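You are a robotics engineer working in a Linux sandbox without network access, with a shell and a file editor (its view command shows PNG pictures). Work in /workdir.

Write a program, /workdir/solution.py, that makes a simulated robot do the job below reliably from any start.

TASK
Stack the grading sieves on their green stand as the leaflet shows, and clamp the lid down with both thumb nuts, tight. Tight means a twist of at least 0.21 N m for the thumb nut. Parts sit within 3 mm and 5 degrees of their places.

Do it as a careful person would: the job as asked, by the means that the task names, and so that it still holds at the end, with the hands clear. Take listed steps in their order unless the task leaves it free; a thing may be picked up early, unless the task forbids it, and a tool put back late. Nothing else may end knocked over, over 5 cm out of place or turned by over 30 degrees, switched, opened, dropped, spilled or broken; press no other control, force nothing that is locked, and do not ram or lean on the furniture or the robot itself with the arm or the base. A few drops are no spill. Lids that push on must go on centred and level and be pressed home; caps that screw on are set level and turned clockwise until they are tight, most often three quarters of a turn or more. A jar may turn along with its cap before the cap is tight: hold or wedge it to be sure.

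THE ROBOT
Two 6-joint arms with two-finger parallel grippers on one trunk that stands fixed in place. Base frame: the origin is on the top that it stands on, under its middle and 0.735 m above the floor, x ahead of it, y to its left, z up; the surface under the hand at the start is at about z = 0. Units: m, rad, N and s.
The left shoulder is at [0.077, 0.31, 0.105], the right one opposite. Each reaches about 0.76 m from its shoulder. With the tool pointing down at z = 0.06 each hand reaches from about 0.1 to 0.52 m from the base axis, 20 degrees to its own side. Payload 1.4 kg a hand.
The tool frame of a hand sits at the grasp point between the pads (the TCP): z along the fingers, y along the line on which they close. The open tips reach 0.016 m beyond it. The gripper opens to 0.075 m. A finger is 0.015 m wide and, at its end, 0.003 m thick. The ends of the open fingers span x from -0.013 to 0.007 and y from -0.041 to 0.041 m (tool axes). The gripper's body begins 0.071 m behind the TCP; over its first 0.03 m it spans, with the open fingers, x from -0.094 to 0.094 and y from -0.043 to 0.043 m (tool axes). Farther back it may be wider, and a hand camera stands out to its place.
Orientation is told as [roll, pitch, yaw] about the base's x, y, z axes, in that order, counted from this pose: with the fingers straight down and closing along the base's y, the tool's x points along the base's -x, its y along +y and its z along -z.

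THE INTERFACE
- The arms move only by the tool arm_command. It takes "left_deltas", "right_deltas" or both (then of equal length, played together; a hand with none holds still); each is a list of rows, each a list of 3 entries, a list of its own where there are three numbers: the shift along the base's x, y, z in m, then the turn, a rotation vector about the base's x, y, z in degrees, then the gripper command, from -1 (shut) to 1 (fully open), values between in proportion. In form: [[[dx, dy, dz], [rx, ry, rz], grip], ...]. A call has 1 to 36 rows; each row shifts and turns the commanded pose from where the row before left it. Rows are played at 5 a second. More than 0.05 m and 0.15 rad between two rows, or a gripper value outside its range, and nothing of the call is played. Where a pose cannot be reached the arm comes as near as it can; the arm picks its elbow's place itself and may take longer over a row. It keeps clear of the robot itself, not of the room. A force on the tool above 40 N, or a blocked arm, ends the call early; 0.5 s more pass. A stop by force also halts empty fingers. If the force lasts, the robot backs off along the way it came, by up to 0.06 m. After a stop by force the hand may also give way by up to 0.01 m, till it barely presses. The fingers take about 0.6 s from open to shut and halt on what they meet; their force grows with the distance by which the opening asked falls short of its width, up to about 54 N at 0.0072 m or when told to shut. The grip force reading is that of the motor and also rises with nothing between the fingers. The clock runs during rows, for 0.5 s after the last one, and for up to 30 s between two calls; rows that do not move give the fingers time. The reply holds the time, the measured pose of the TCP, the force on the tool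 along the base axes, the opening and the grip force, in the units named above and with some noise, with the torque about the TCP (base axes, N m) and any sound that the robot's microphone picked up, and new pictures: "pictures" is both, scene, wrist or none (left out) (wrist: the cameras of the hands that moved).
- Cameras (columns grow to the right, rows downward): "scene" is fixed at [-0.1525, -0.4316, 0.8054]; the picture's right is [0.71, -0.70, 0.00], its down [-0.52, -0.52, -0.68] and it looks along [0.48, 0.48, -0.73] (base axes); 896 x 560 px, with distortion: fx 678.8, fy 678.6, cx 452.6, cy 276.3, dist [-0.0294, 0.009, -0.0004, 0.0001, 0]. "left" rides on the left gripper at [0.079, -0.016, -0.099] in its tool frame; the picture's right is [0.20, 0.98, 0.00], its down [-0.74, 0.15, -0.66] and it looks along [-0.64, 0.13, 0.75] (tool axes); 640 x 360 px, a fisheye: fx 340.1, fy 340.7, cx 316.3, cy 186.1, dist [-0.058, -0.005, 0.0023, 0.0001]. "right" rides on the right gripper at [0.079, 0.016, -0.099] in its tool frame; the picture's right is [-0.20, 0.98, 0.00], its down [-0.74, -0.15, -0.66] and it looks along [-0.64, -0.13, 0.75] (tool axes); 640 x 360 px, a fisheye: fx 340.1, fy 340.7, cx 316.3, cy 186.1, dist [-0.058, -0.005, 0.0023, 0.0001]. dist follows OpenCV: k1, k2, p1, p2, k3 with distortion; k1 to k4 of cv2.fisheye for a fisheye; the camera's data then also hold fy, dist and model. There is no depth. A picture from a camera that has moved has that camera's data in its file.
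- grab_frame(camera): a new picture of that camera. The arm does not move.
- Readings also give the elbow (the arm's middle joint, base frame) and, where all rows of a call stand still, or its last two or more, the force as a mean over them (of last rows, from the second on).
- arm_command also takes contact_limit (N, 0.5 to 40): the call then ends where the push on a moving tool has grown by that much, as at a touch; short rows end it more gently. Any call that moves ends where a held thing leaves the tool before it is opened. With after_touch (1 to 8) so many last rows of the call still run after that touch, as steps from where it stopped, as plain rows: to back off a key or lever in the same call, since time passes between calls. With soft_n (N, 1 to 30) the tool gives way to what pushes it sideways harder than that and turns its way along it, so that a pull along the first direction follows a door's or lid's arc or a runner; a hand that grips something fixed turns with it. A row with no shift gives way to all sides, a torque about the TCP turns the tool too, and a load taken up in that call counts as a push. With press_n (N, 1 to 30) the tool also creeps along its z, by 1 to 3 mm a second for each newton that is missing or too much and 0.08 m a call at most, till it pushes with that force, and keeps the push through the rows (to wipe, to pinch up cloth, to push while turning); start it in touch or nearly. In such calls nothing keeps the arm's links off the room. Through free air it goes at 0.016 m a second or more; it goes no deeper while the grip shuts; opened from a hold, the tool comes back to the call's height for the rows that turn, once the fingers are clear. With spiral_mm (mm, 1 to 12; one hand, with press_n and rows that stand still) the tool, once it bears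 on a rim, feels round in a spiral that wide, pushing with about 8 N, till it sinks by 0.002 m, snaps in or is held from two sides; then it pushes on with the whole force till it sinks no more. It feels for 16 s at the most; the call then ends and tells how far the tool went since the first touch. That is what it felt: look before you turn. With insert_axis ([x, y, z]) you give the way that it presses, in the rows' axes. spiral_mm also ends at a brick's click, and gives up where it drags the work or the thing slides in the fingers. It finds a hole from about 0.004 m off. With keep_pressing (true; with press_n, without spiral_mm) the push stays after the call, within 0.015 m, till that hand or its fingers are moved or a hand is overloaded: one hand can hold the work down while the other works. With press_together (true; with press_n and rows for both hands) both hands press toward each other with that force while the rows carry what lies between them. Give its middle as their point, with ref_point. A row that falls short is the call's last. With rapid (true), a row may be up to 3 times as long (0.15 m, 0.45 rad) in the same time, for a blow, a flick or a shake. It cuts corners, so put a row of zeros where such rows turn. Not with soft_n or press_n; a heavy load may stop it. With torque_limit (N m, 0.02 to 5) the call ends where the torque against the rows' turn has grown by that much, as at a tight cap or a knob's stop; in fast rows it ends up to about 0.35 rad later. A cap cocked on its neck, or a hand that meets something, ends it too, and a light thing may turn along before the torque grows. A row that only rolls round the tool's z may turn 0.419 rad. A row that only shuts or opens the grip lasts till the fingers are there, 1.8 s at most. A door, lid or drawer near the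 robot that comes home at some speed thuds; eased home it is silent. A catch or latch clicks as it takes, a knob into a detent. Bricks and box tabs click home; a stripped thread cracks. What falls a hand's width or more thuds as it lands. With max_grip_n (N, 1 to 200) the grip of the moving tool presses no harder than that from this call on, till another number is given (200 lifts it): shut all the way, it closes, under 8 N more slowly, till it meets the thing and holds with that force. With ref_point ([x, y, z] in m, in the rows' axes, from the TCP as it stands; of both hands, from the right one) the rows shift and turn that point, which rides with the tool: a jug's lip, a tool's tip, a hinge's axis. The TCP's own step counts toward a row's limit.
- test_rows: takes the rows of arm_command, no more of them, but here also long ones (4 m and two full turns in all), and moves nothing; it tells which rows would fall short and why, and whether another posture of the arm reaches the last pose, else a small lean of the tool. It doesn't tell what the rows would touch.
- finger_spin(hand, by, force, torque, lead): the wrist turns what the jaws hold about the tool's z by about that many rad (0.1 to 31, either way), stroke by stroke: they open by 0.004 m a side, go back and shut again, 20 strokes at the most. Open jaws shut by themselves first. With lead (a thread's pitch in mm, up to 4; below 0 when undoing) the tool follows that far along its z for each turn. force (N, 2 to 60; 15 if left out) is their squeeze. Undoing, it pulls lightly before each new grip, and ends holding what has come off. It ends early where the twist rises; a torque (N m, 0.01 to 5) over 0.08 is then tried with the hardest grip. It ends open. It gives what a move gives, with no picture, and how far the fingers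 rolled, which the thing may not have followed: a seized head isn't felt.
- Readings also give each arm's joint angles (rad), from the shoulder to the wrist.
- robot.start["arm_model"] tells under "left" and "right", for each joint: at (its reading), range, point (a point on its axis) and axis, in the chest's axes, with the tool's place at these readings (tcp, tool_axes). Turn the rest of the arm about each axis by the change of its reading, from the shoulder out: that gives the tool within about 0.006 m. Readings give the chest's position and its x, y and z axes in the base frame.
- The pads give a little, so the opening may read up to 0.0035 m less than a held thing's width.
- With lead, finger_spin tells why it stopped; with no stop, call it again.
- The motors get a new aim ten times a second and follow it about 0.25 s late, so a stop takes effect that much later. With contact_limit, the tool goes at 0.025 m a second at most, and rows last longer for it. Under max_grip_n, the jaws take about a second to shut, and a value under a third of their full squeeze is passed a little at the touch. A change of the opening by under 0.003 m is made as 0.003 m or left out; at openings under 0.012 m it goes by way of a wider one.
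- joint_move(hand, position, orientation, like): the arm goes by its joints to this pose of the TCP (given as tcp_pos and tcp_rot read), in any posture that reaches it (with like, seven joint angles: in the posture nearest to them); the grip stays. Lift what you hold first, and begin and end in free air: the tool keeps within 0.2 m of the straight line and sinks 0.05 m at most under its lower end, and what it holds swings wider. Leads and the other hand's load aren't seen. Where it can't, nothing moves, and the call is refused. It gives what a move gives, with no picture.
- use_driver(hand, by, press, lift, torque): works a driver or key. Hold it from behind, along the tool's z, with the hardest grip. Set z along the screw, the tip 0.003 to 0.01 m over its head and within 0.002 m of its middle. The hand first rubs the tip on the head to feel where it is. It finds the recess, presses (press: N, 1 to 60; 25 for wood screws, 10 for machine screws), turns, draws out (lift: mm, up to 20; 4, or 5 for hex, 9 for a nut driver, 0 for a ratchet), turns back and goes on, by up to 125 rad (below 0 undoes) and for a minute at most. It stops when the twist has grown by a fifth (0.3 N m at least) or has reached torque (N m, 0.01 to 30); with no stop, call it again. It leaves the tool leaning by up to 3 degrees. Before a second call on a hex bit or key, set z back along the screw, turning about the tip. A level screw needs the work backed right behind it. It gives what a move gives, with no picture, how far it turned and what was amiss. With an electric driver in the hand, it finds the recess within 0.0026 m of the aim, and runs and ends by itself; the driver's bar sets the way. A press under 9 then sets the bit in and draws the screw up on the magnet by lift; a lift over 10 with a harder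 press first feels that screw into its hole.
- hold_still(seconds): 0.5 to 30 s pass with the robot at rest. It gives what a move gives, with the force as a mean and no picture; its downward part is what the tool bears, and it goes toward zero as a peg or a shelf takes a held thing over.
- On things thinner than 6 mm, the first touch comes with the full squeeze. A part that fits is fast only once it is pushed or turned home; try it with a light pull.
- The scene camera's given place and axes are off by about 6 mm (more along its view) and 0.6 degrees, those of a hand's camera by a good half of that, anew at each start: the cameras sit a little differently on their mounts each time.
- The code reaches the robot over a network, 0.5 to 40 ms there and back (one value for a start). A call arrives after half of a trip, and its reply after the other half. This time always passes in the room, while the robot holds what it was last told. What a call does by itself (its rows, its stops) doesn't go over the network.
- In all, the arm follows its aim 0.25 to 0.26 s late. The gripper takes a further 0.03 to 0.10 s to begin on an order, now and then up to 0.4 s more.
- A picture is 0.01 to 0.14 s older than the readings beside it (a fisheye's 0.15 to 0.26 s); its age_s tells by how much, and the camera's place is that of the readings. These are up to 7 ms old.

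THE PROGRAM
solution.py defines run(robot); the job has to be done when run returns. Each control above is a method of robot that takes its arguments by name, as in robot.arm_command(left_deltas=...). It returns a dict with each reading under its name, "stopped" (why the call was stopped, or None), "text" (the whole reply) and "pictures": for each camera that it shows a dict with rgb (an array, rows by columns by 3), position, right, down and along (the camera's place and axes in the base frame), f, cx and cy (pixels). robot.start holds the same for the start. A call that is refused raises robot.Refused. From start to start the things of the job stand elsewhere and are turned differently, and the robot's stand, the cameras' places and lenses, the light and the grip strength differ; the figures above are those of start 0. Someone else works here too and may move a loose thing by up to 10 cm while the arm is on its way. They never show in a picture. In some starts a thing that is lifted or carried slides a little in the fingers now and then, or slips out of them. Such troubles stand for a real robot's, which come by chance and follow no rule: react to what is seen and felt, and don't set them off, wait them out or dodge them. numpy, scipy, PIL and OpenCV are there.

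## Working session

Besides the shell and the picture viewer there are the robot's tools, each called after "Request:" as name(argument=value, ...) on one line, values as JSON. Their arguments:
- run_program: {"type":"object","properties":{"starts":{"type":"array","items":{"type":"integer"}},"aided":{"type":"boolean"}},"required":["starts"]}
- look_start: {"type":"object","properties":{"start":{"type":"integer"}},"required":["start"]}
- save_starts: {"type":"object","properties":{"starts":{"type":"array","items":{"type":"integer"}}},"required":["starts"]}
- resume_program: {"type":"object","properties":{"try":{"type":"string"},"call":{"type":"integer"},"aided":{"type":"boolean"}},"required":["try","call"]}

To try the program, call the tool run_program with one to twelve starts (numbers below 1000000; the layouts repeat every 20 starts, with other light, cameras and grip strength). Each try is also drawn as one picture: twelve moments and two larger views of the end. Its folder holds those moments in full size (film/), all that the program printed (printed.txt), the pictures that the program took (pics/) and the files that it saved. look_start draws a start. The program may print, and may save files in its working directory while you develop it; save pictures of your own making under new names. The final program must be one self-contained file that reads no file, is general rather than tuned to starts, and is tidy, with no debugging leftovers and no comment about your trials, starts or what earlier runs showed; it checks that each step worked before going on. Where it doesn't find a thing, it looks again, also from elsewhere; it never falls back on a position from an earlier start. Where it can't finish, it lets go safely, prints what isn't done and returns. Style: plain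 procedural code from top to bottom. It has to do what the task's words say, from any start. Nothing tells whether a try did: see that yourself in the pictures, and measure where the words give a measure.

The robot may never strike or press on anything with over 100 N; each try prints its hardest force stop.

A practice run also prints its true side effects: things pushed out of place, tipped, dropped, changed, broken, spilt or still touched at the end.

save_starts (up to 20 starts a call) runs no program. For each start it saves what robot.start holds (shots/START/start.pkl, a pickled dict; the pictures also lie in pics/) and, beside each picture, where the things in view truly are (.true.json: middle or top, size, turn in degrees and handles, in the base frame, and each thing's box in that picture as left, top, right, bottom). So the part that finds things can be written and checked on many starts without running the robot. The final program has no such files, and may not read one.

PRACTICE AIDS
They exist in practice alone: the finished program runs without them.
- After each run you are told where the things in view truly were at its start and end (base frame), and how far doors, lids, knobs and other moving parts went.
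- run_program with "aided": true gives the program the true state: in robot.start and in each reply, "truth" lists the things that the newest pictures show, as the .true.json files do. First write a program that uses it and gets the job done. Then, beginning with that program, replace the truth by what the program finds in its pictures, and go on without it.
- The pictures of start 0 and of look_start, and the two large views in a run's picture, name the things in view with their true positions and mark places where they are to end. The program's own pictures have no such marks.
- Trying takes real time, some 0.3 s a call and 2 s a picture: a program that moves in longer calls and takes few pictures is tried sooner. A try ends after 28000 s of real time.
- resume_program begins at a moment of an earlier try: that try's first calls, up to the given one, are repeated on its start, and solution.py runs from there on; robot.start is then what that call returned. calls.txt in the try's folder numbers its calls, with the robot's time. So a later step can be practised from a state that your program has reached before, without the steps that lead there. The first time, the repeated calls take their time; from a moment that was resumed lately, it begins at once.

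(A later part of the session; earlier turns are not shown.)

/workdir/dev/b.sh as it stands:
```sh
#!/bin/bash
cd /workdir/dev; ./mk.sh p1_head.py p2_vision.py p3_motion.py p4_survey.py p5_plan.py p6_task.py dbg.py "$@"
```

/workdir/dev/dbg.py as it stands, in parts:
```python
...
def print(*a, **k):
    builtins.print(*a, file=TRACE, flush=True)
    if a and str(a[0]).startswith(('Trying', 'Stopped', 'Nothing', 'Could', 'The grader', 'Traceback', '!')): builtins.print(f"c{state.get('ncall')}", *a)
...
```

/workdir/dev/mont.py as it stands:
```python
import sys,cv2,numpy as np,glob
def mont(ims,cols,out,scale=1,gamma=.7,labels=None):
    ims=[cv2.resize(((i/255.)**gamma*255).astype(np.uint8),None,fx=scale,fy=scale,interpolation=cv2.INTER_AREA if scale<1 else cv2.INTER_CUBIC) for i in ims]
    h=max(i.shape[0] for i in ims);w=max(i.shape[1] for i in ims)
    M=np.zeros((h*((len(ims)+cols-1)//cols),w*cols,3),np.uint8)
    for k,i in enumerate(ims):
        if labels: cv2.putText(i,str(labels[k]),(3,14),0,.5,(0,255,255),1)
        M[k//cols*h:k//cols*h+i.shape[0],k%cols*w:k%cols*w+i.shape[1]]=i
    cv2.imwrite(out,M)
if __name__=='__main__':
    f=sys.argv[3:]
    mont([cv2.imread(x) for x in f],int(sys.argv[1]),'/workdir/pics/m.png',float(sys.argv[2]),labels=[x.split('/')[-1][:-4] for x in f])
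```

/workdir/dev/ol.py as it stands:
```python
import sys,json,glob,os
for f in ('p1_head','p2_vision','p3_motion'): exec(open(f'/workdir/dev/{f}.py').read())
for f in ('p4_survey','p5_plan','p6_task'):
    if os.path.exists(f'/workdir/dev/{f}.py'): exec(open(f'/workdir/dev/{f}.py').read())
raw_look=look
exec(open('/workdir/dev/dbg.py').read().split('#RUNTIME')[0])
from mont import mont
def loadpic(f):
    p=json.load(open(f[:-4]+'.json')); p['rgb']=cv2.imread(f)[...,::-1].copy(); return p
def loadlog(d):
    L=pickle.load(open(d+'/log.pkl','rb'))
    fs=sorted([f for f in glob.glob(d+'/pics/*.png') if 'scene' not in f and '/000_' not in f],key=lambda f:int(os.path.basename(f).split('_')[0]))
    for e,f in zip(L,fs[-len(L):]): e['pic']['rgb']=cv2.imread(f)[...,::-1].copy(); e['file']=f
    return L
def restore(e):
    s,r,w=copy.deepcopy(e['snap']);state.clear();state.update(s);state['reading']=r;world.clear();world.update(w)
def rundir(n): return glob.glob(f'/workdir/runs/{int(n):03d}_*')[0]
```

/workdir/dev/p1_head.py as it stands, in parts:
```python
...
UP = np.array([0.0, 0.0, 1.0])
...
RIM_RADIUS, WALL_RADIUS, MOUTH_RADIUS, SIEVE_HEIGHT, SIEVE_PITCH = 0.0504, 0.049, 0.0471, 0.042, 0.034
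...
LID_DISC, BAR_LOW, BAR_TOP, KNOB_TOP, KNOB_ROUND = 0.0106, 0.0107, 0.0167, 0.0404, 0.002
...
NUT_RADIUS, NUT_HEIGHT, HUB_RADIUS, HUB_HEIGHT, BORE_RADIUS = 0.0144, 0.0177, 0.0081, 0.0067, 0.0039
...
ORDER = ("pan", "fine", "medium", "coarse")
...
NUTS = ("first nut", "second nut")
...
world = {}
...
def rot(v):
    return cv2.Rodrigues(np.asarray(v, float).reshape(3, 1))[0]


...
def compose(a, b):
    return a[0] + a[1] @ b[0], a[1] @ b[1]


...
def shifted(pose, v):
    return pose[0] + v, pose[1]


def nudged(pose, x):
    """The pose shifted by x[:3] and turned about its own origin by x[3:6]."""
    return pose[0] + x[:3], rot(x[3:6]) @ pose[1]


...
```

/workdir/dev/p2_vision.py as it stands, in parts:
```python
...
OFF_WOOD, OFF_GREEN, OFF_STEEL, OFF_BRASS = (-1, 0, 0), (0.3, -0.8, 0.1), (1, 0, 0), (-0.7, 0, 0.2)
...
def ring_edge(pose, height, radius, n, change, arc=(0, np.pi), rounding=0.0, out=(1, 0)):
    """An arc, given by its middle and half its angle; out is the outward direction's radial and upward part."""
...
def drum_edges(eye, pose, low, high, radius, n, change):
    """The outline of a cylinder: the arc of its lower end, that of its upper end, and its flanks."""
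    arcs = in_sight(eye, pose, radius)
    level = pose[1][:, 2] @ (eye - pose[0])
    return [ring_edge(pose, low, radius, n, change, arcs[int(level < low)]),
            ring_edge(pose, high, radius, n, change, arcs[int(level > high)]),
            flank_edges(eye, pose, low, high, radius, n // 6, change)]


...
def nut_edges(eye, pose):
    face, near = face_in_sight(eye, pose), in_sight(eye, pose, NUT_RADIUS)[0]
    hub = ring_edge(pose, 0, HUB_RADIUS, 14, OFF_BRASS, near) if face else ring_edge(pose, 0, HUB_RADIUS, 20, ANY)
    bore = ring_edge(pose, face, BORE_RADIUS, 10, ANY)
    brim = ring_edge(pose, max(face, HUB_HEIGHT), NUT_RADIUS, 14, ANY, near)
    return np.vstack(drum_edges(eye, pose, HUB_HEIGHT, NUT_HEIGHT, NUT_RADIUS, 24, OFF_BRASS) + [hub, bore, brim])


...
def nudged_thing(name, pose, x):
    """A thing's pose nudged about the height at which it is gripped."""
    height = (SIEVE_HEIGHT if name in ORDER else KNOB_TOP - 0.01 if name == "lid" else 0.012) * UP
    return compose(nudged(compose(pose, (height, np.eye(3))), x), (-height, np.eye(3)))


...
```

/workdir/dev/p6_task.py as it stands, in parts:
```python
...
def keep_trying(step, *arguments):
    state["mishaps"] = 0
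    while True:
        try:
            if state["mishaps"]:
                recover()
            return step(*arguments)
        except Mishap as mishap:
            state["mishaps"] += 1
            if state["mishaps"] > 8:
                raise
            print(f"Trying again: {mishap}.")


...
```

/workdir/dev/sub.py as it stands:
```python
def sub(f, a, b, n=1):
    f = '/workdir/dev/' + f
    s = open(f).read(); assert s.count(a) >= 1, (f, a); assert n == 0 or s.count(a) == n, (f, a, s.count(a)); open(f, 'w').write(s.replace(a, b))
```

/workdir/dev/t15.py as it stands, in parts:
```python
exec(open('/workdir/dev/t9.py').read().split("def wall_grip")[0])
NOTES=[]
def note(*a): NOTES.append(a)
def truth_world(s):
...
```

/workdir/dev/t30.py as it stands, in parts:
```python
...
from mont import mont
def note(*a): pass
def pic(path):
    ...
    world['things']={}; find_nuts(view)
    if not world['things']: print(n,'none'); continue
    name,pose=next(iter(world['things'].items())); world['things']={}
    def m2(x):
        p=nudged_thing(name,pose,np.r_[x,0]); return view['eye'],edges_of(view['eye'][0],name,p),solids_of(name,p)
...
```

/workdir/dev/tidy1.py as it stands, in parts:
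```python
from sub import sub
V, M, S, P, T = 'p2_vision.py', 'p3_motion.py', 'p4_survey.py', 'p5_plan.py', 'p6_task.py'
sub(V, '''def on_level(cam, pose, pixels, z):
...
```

View /workdir/pics/m.png

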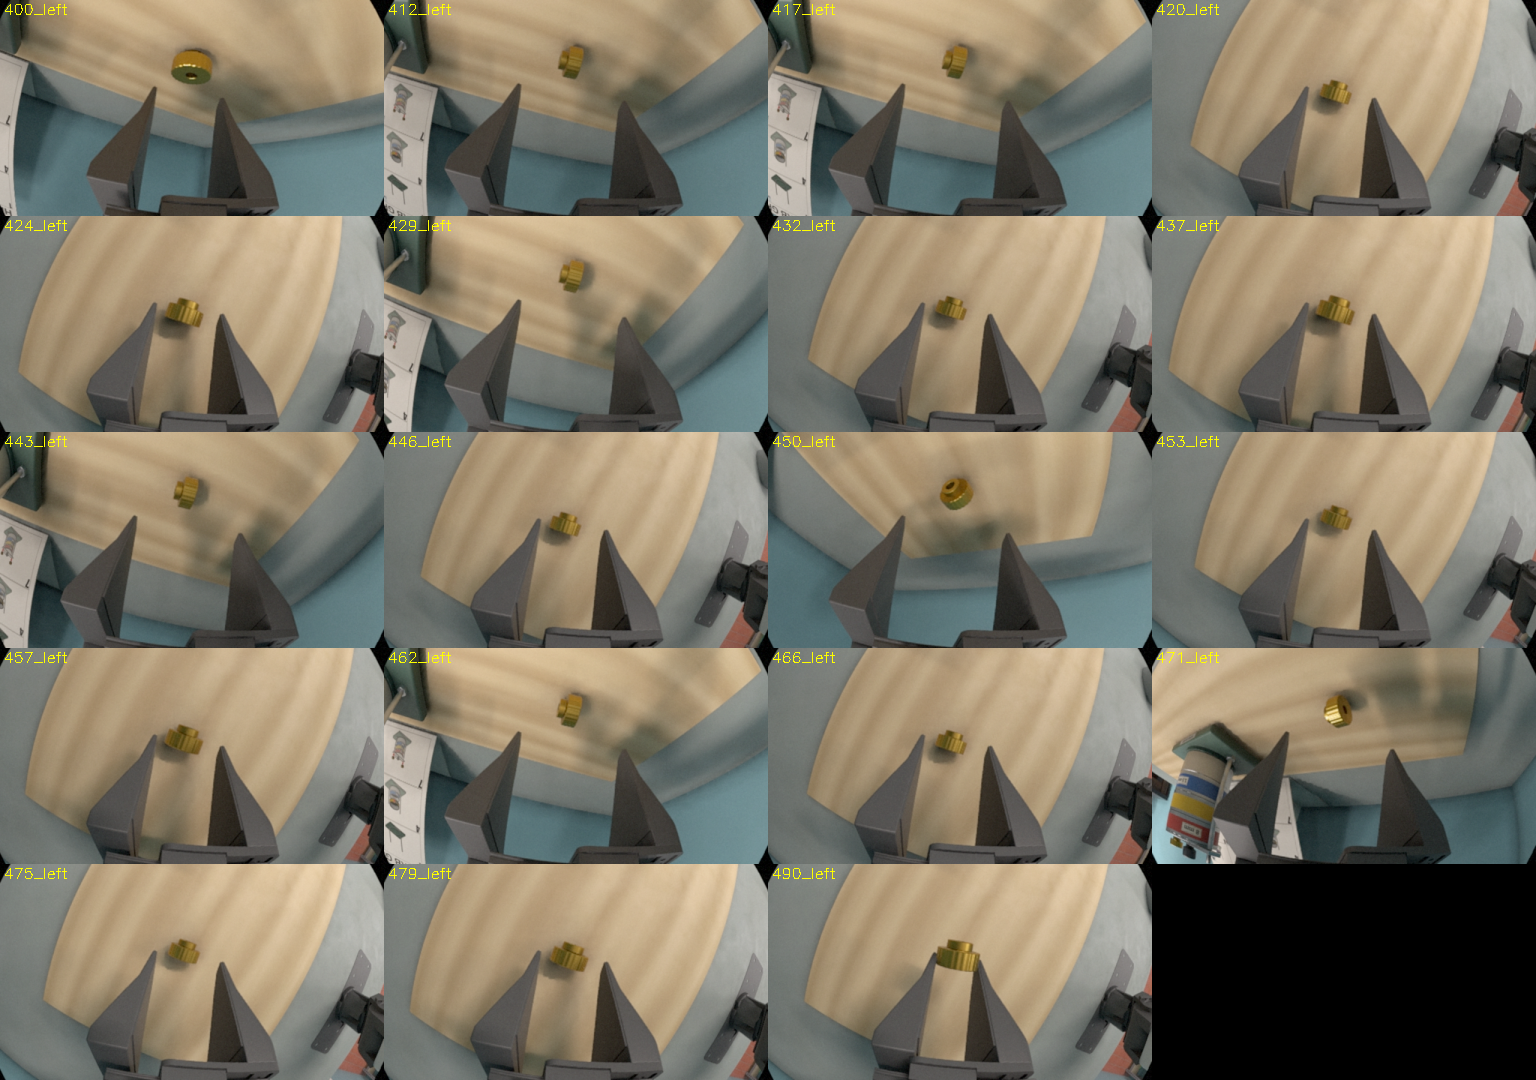

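```bash
cd /workdir/dev && python3 - <<'E'
s=open('t30.py').read()
s=s.replace("def note(*a): pass","NOTES=[]\ndef note(*a): NOTES.append(a)")
s=s.replace("""    if not world['things']: print(n,'none'); continue
    name,pose=next(iter(world['things'].items())); world['things']={}
""","""    world['things']={}; name=NUTS[0]
    if not NOTES: print(n,'none',f['seen']); continue
    _,_,q0,n0,pose=max(NOTES,key=lambda a:a[2]); NOTES.clear(); print('   fit_nut %.2f/%d'%(q0,n0),end=' ')
""")
open('t30.py','w').write(s)
E
python3 t30.py
```

```text
True
   fit_nut 0.52/80 412 board [72.    0.89] mid [359.  364.1  24.4] axis [-0.31  0.93  0.19] level 28.3 {'first nut': (77, 0.6363636363636364)} 0.53
   fit_nut 0.55/73 420 board [75.    0.84] mid [356.7 365.1  23.4] axis [-0.31  0.95 -0.06] level -0.7 {'first nut': (74, 0.6486486486486487)} 0.53
   fit_nut 0.34/93 424 board [66.    0.95] mid [363.8 359.4  23.7] axis [-0.21 -0.75  0.63] level 101.1 {'first nut': (93, 0.3978494623655914)} 0.32
   fit_nut 0.52/74 432 board [78.    0.82] mid [356.8 365.4  23.9] axis [-0.31  0.95 -0.05] level -4.6 {'first nut': (75, 0.6666666666666666)} 0.53
   fit_nut 0.48/80 437 board [65.    0.95] mid [357.3 365.2  22.9] axis [-0.31  0.95 -0.07] level -0.7 {'first nut': (78, 0.6025641025641025)} 0.49
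   fit_nut 0.51/76 446 board [78.    0.81] mid [356.6 365.3  23.4] axis [-0.31  0.95 -0.05] level -4.4 {'first nut': (75, 0.6533333333333333)} 0.51
   fit_nut 0.39/83 457 board [70.    0.87] mid [356.9 365.2  24. ] axis [ 0.31 -0.95 -0.06] level 22.8 {'first nut': (82, 0.47560975609756095)} 0.37
   fit_nut 0.50/74 466 board [75.    0.84] mid [356.6 365.2  23.3] axis [-0.31  0.95 -0.06] level -3.1 {'first nut': (74, 0.6351351351351351)} 0.5
   fit_nut 0.51/75 475 board [83.    0.71] mid [356.9 366.2  23.9] axis [-0.31  0.95  0.01] level -13.2 {'first nut': (75, 0.6666666666666666)} 0.5
   fit_nut 0.45/98 479 board [69.    0.86] mid [355.4 367.9  13.7] axis [ 0.16  0.04 -0.99] level -155.3 {'first nut': (98, 0.5714285714285714)} 0.46
```

View /workdir/pics/m.png

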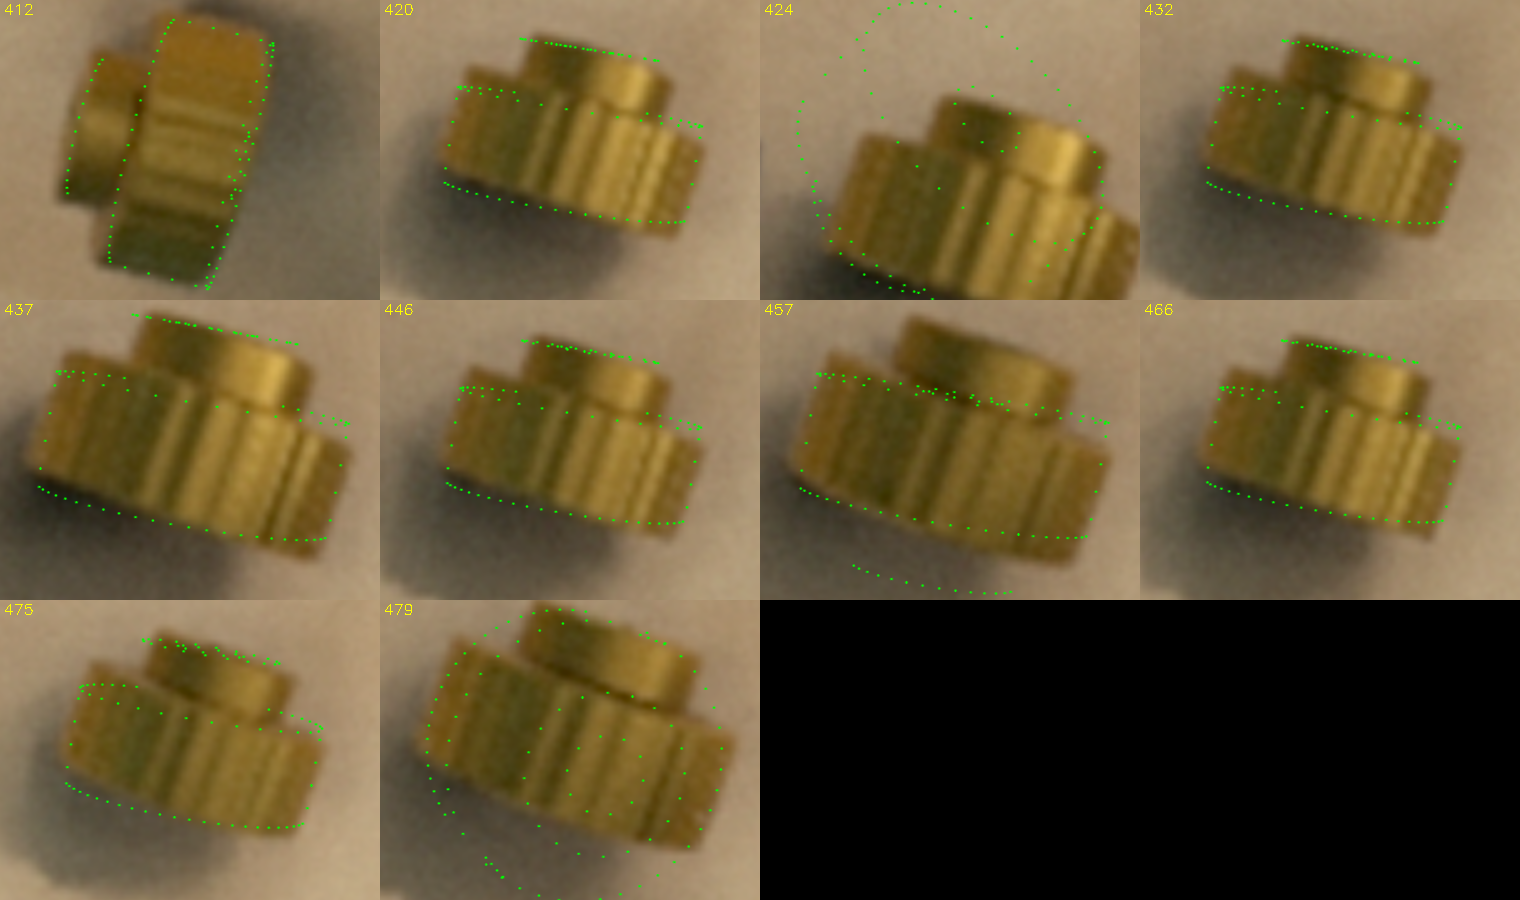

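```bash
cd /workdir/dev && python3 - <<'E'
from sub import sub
sub('p2_vision.py', '''    """A thing's pose nudged about the height at which it is gripped."""
    height = (SIEVE_HEIGHT if name in ORDER else KNOB_TOP - 0.01 if name == "lid" else 0.012) * UP
    return compose(nudged(compose(pose, (height, np.eye(3))), x), (-height, np.eye(3)))
''', '''    """A thing's pose shifted by x[:3], and turned by x[3:] about its own axes at the height at which it is gripped."""
    pivot = (SIEVE_HEIGHT if name in ORDER else KNOB_TOP - 0.01 if name == "lid" else 0.012) * UP
    turn = rot(x[3:])
    return compose(shifted(pose, x[:3]), (pivot - turn @ pivot, turn))
''')
sub('p2_vision.py', '''    return [ring_edge(pose, low, radius, n, change, arcs[int(level < low)]),
            ring_edge(pose, high, radius, n, change, arcs[int(level > high)]),
''', '''    return [ring_edge(pose, low, radius, n, change, arcs[int(level < low)], out=(1, -1)),
            ring_edge(pose, high, radius, n, change, arcs[int(level > high)], out=(1, 1)),
''')
sub('p2_vision.py', '''    hub = ring_edge(pose, 0, HUB_RADIUS, 14, OFF_BRASS, near) if face else''', '''    hub = ring_edge(pose, 0, HUB_RADIUS, 14, OFF_BRASS, near, out=(1, -1)) if face else''')
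E
python3 t30.py
```

```text
True
   fit_nut 0.71/75 412 board [72.    0.89] mid [360.  362.8  23.6] axis [-0.14  0.99  0.04] level -14.6 {'first nut': (78, 0.8076923076923077)} 0.7
   fit_nut 0.79/75 420 board [75.    0.84] mid [356.7 365.2  23.3] axis [-0.18  0.98 -0.09] level -3.3 {'first nut': (75, 0.88)} 0.78
   fit_nut 0.71/82 424 board [66.    0.95] mid [357.  366.2  24.3] axis [-0.18  0.98  0.03] level 21.5 {'first nut': (81, 0.8024691358024691)} 0.7
   fit_nut 0.78/77 432 board [78.    0.82] mid [356.7 365.4  23.3] axis [-0.18  0.98 -0.04] level -0.3 {'first nut': (77, 0.8961038961038961)} 0.79
   fit_nut 0.78/79 437 board [65.    0.95] mid [357.6 365.5  24. ] axis [-0.19  0.98 -0.07] level 1.3 {'first nut': (79, 0.8987341772151899)} 0.78
   fit_nut 0.78/75 446 board [78.    0.81] mid [356.7 365.3  23.1] axis [-0.16  0.99 -0.03] level 2.6 {'first nut': (74, 0.9459459459459459)} 0.8
   fit_nut 0.82/77 457 board [70.    0.87] mid [356.7 366.   23.2] axis [-0.14  0.99  0.05] level 3.5 {'first nut': (77, 0.948051948051948)} 0.82
   fit_nut 0.79/74 466 board [75.    0.84] mid [356.7 365.3  23.2] axis [-0.18  0.98 -0.07] level -3.4 {'first nut': (74, 0.8648648648648649)} 0.79
   fit_nut 0.81/74 475 board [83.    0.71] mid [356.9 366.2  23.1] axis [-0.17  0.98  0.06] level -0.4 {'first nut': (75, 0.92)} 0.8
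   fit_nut 0.79/81 479 board [69.    0.86] mid [357.  366.3  23. ] axis [-0.15  0.99  0.04] level 3.2 {'first nut': (78, 0.9230769230769231)} 0.8
```

View /workdir/pics/m.png

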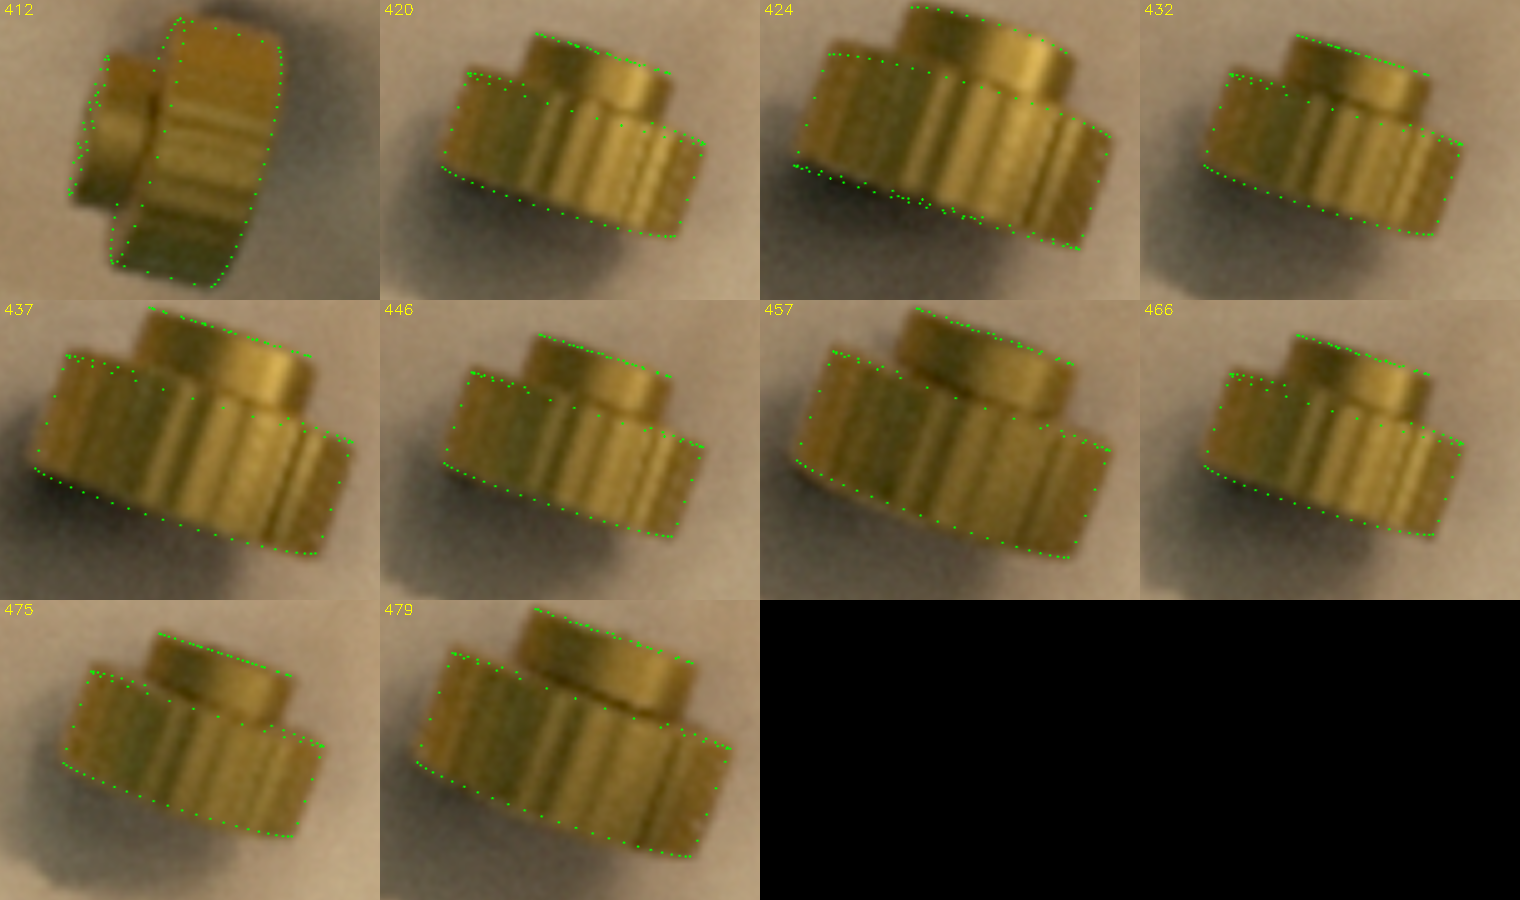

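```bash
cd /workdir/runs/026_start212 && ls pics/*.png | xargs -n1 basename | head -48 | tr '\n' ' '; sed -n '85,130p' calls.txt | awk '{printf "%s:%s:%s ", $1, $2, substr($4,1,4)}'
```

```text
000_left.png 000_right.png 000_scene.png 006_scene.png 010_left.png 014_left.png 021_left.png 025_left.png 028_left.png 034_left.png 047_left.png 051_left.png 056_left.png 062_left.png 068_left.png 072_left.png 084_left.png 088_left.png 091_left.png 097_left.png 111_left.png 115_left.png 119_left.png 124_left.png 134_scene.png 137_left.png 144_left.png 155_left.png 158_left.png 162_left.png 167_left.png 181_left.png 186_left.png 189_left.png 194_left.png 200_left.png 204_left.png 207_left.png 211_left.png 225_left.png 229_left.png 233_left.png 239_left.png 246_left.png 249_left.png 253_left.png 259_left.png 273_left.png 85:111.5:arm_ 86:112.4:arm_ 87:113.3:arm_ 88:114.2:arm_ 89:115.2:arm_ 90:116.1:arm_ 91:117.0:arm_ 92:117.9:arm_ 93:118.8:arm_ 94:119.8:hold 95:119.8:grab 96:121.4:arm_ 97:122.5:arm_ 98:123.5:hold 99:123.5:grab 100:131.9:arm_ 101:133.0:hold 102:133.0:grab 103:134.3:arm_ 104:135.2:arm_ 105:136.1:arm_ 106:137.1:hold 107:137.1:grab 108:138.7:arm_ 109:139.6:arm_ 110:140.5:arm_ 111:141.4:arm_ 112:142.3:arm_ 113:143.3:arm_ 114:144.2:arm_ 115:145.5:arm_ 116:145.5:grab 117:147.4:arm_ 118:148.4:hold 119:148.4:grab 120:149.8:arm_ 121:150.7:arm_ 122:151.6:arm_ 123:152.5:arm_ 124:153.5:hold 125:153.5:grab 126:155.1:arm_ 127:156.0:arm_ 128:156.9:arm_ 129:158.1:arm_ 130:159.0:arm_ xargs: basename: terminated by signal 13
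```

```bash
cd /workdir/runs/026_start212/pics && python3 /workdir/dev/mont.py 3 0.8 119_left.png 124_left.png 134_scene.png 137_left.png 144_left.png 155_left.png
```

```text
(no output)
```

View /workdir/pics/m.png

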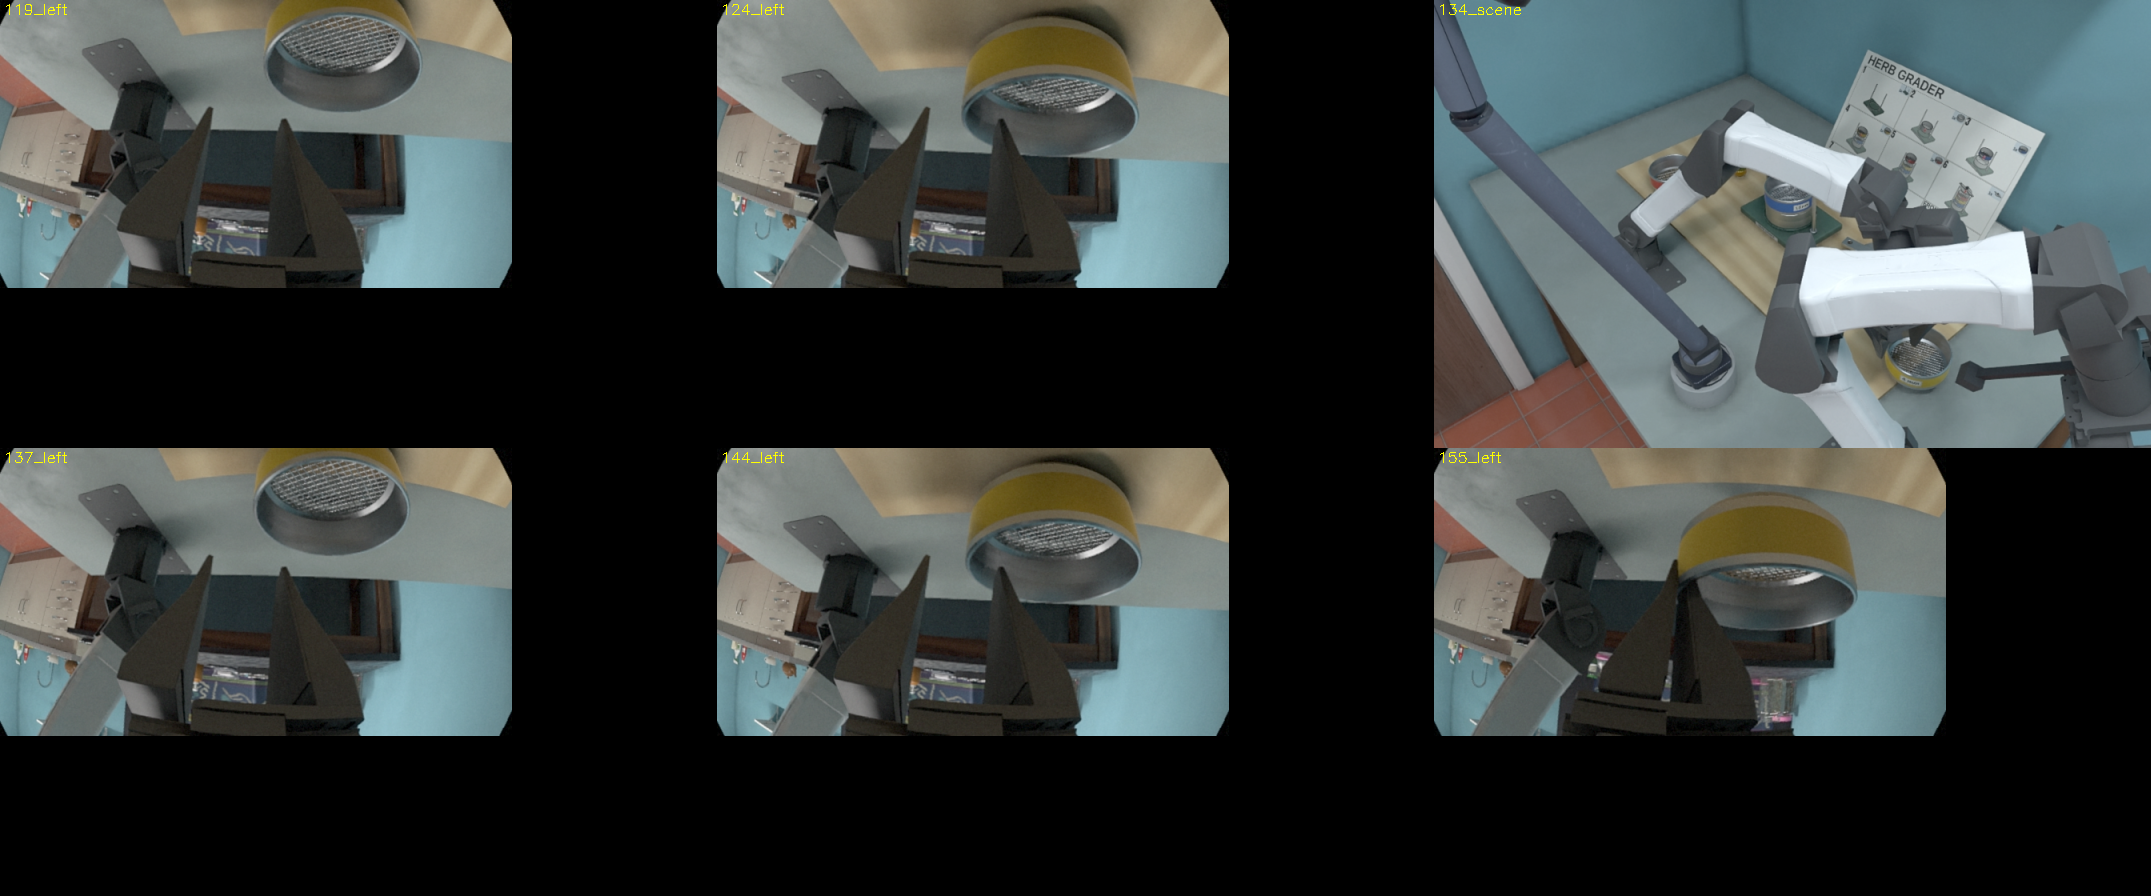

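```bash
cd /workdir/dev && python3 - <<'E'
from sub import sub
sub('p6_task.py', 'state["mishaps"] > 8', 'state["mishaps"] > 12')
E
./b.sh && python3 t15.py 1 2 7 8 9 12 13 17 18 2>&1 | cut -c1-200
```

```text
1 [-9.  9.] 0.8 leaf [ 5. -4.] 2.6 2.5s  6:0.91/41(4) 50:0.63/35!!nut1 MISSING ['fine']
2 [-14.  -4.] 0.1 leaf [  4. -15.] 2.6 1.7s  50:0.59/32!![ 0.19 -0.3 ] 5:0.86/31(2) MISSING ['medium', 'lid']
7 [-3.  4.] 0.1 leaf [0. 1.] 2.5 2.1s  3:0.85/33(0) 174:0.64/35(1) MISSING ['pan', 'fine', 'medium']
8 [-1.  4.] -0.0 leaf [ 3. -9.] 2.7 1.9s  6:0.86/37(2) 1:0.72/38(2) MISSING ['medium']
9 [-4. -1.] 0.3 leaf [  4. -14.] 2.7 2.3s  3:0.84/37(2) 46:0.90/36!!nut1 MISSING ['pan', 'lid']
12 [4. 8.] 0.3 leaf [  3. -24.] 2.7 2.5s  6:0.87/38(3) 174:0.72/39(4) MISSING ['medium']
13 [6. 1.] -0.0 leaf [ 2. -6.] 2.6 1.8s  6:0.90/37(2) 91:0.80/33(14) MISSING ['fine']
17 [-8. -9.] 0.0 leaf [  4. -13.] 2.5 2.4s  1:0.75/35(3) 52:0.63/34(9) MISSING ['pan', 'fine', 'lid']
18 [-5. 14.] 0.7 leaf [ 2. -1.] 2.5 1.6s  2:0.81/34(4) MISSING ['pan', 'fine', 'medium', 'coarse', 'lid', 'second nut']
```

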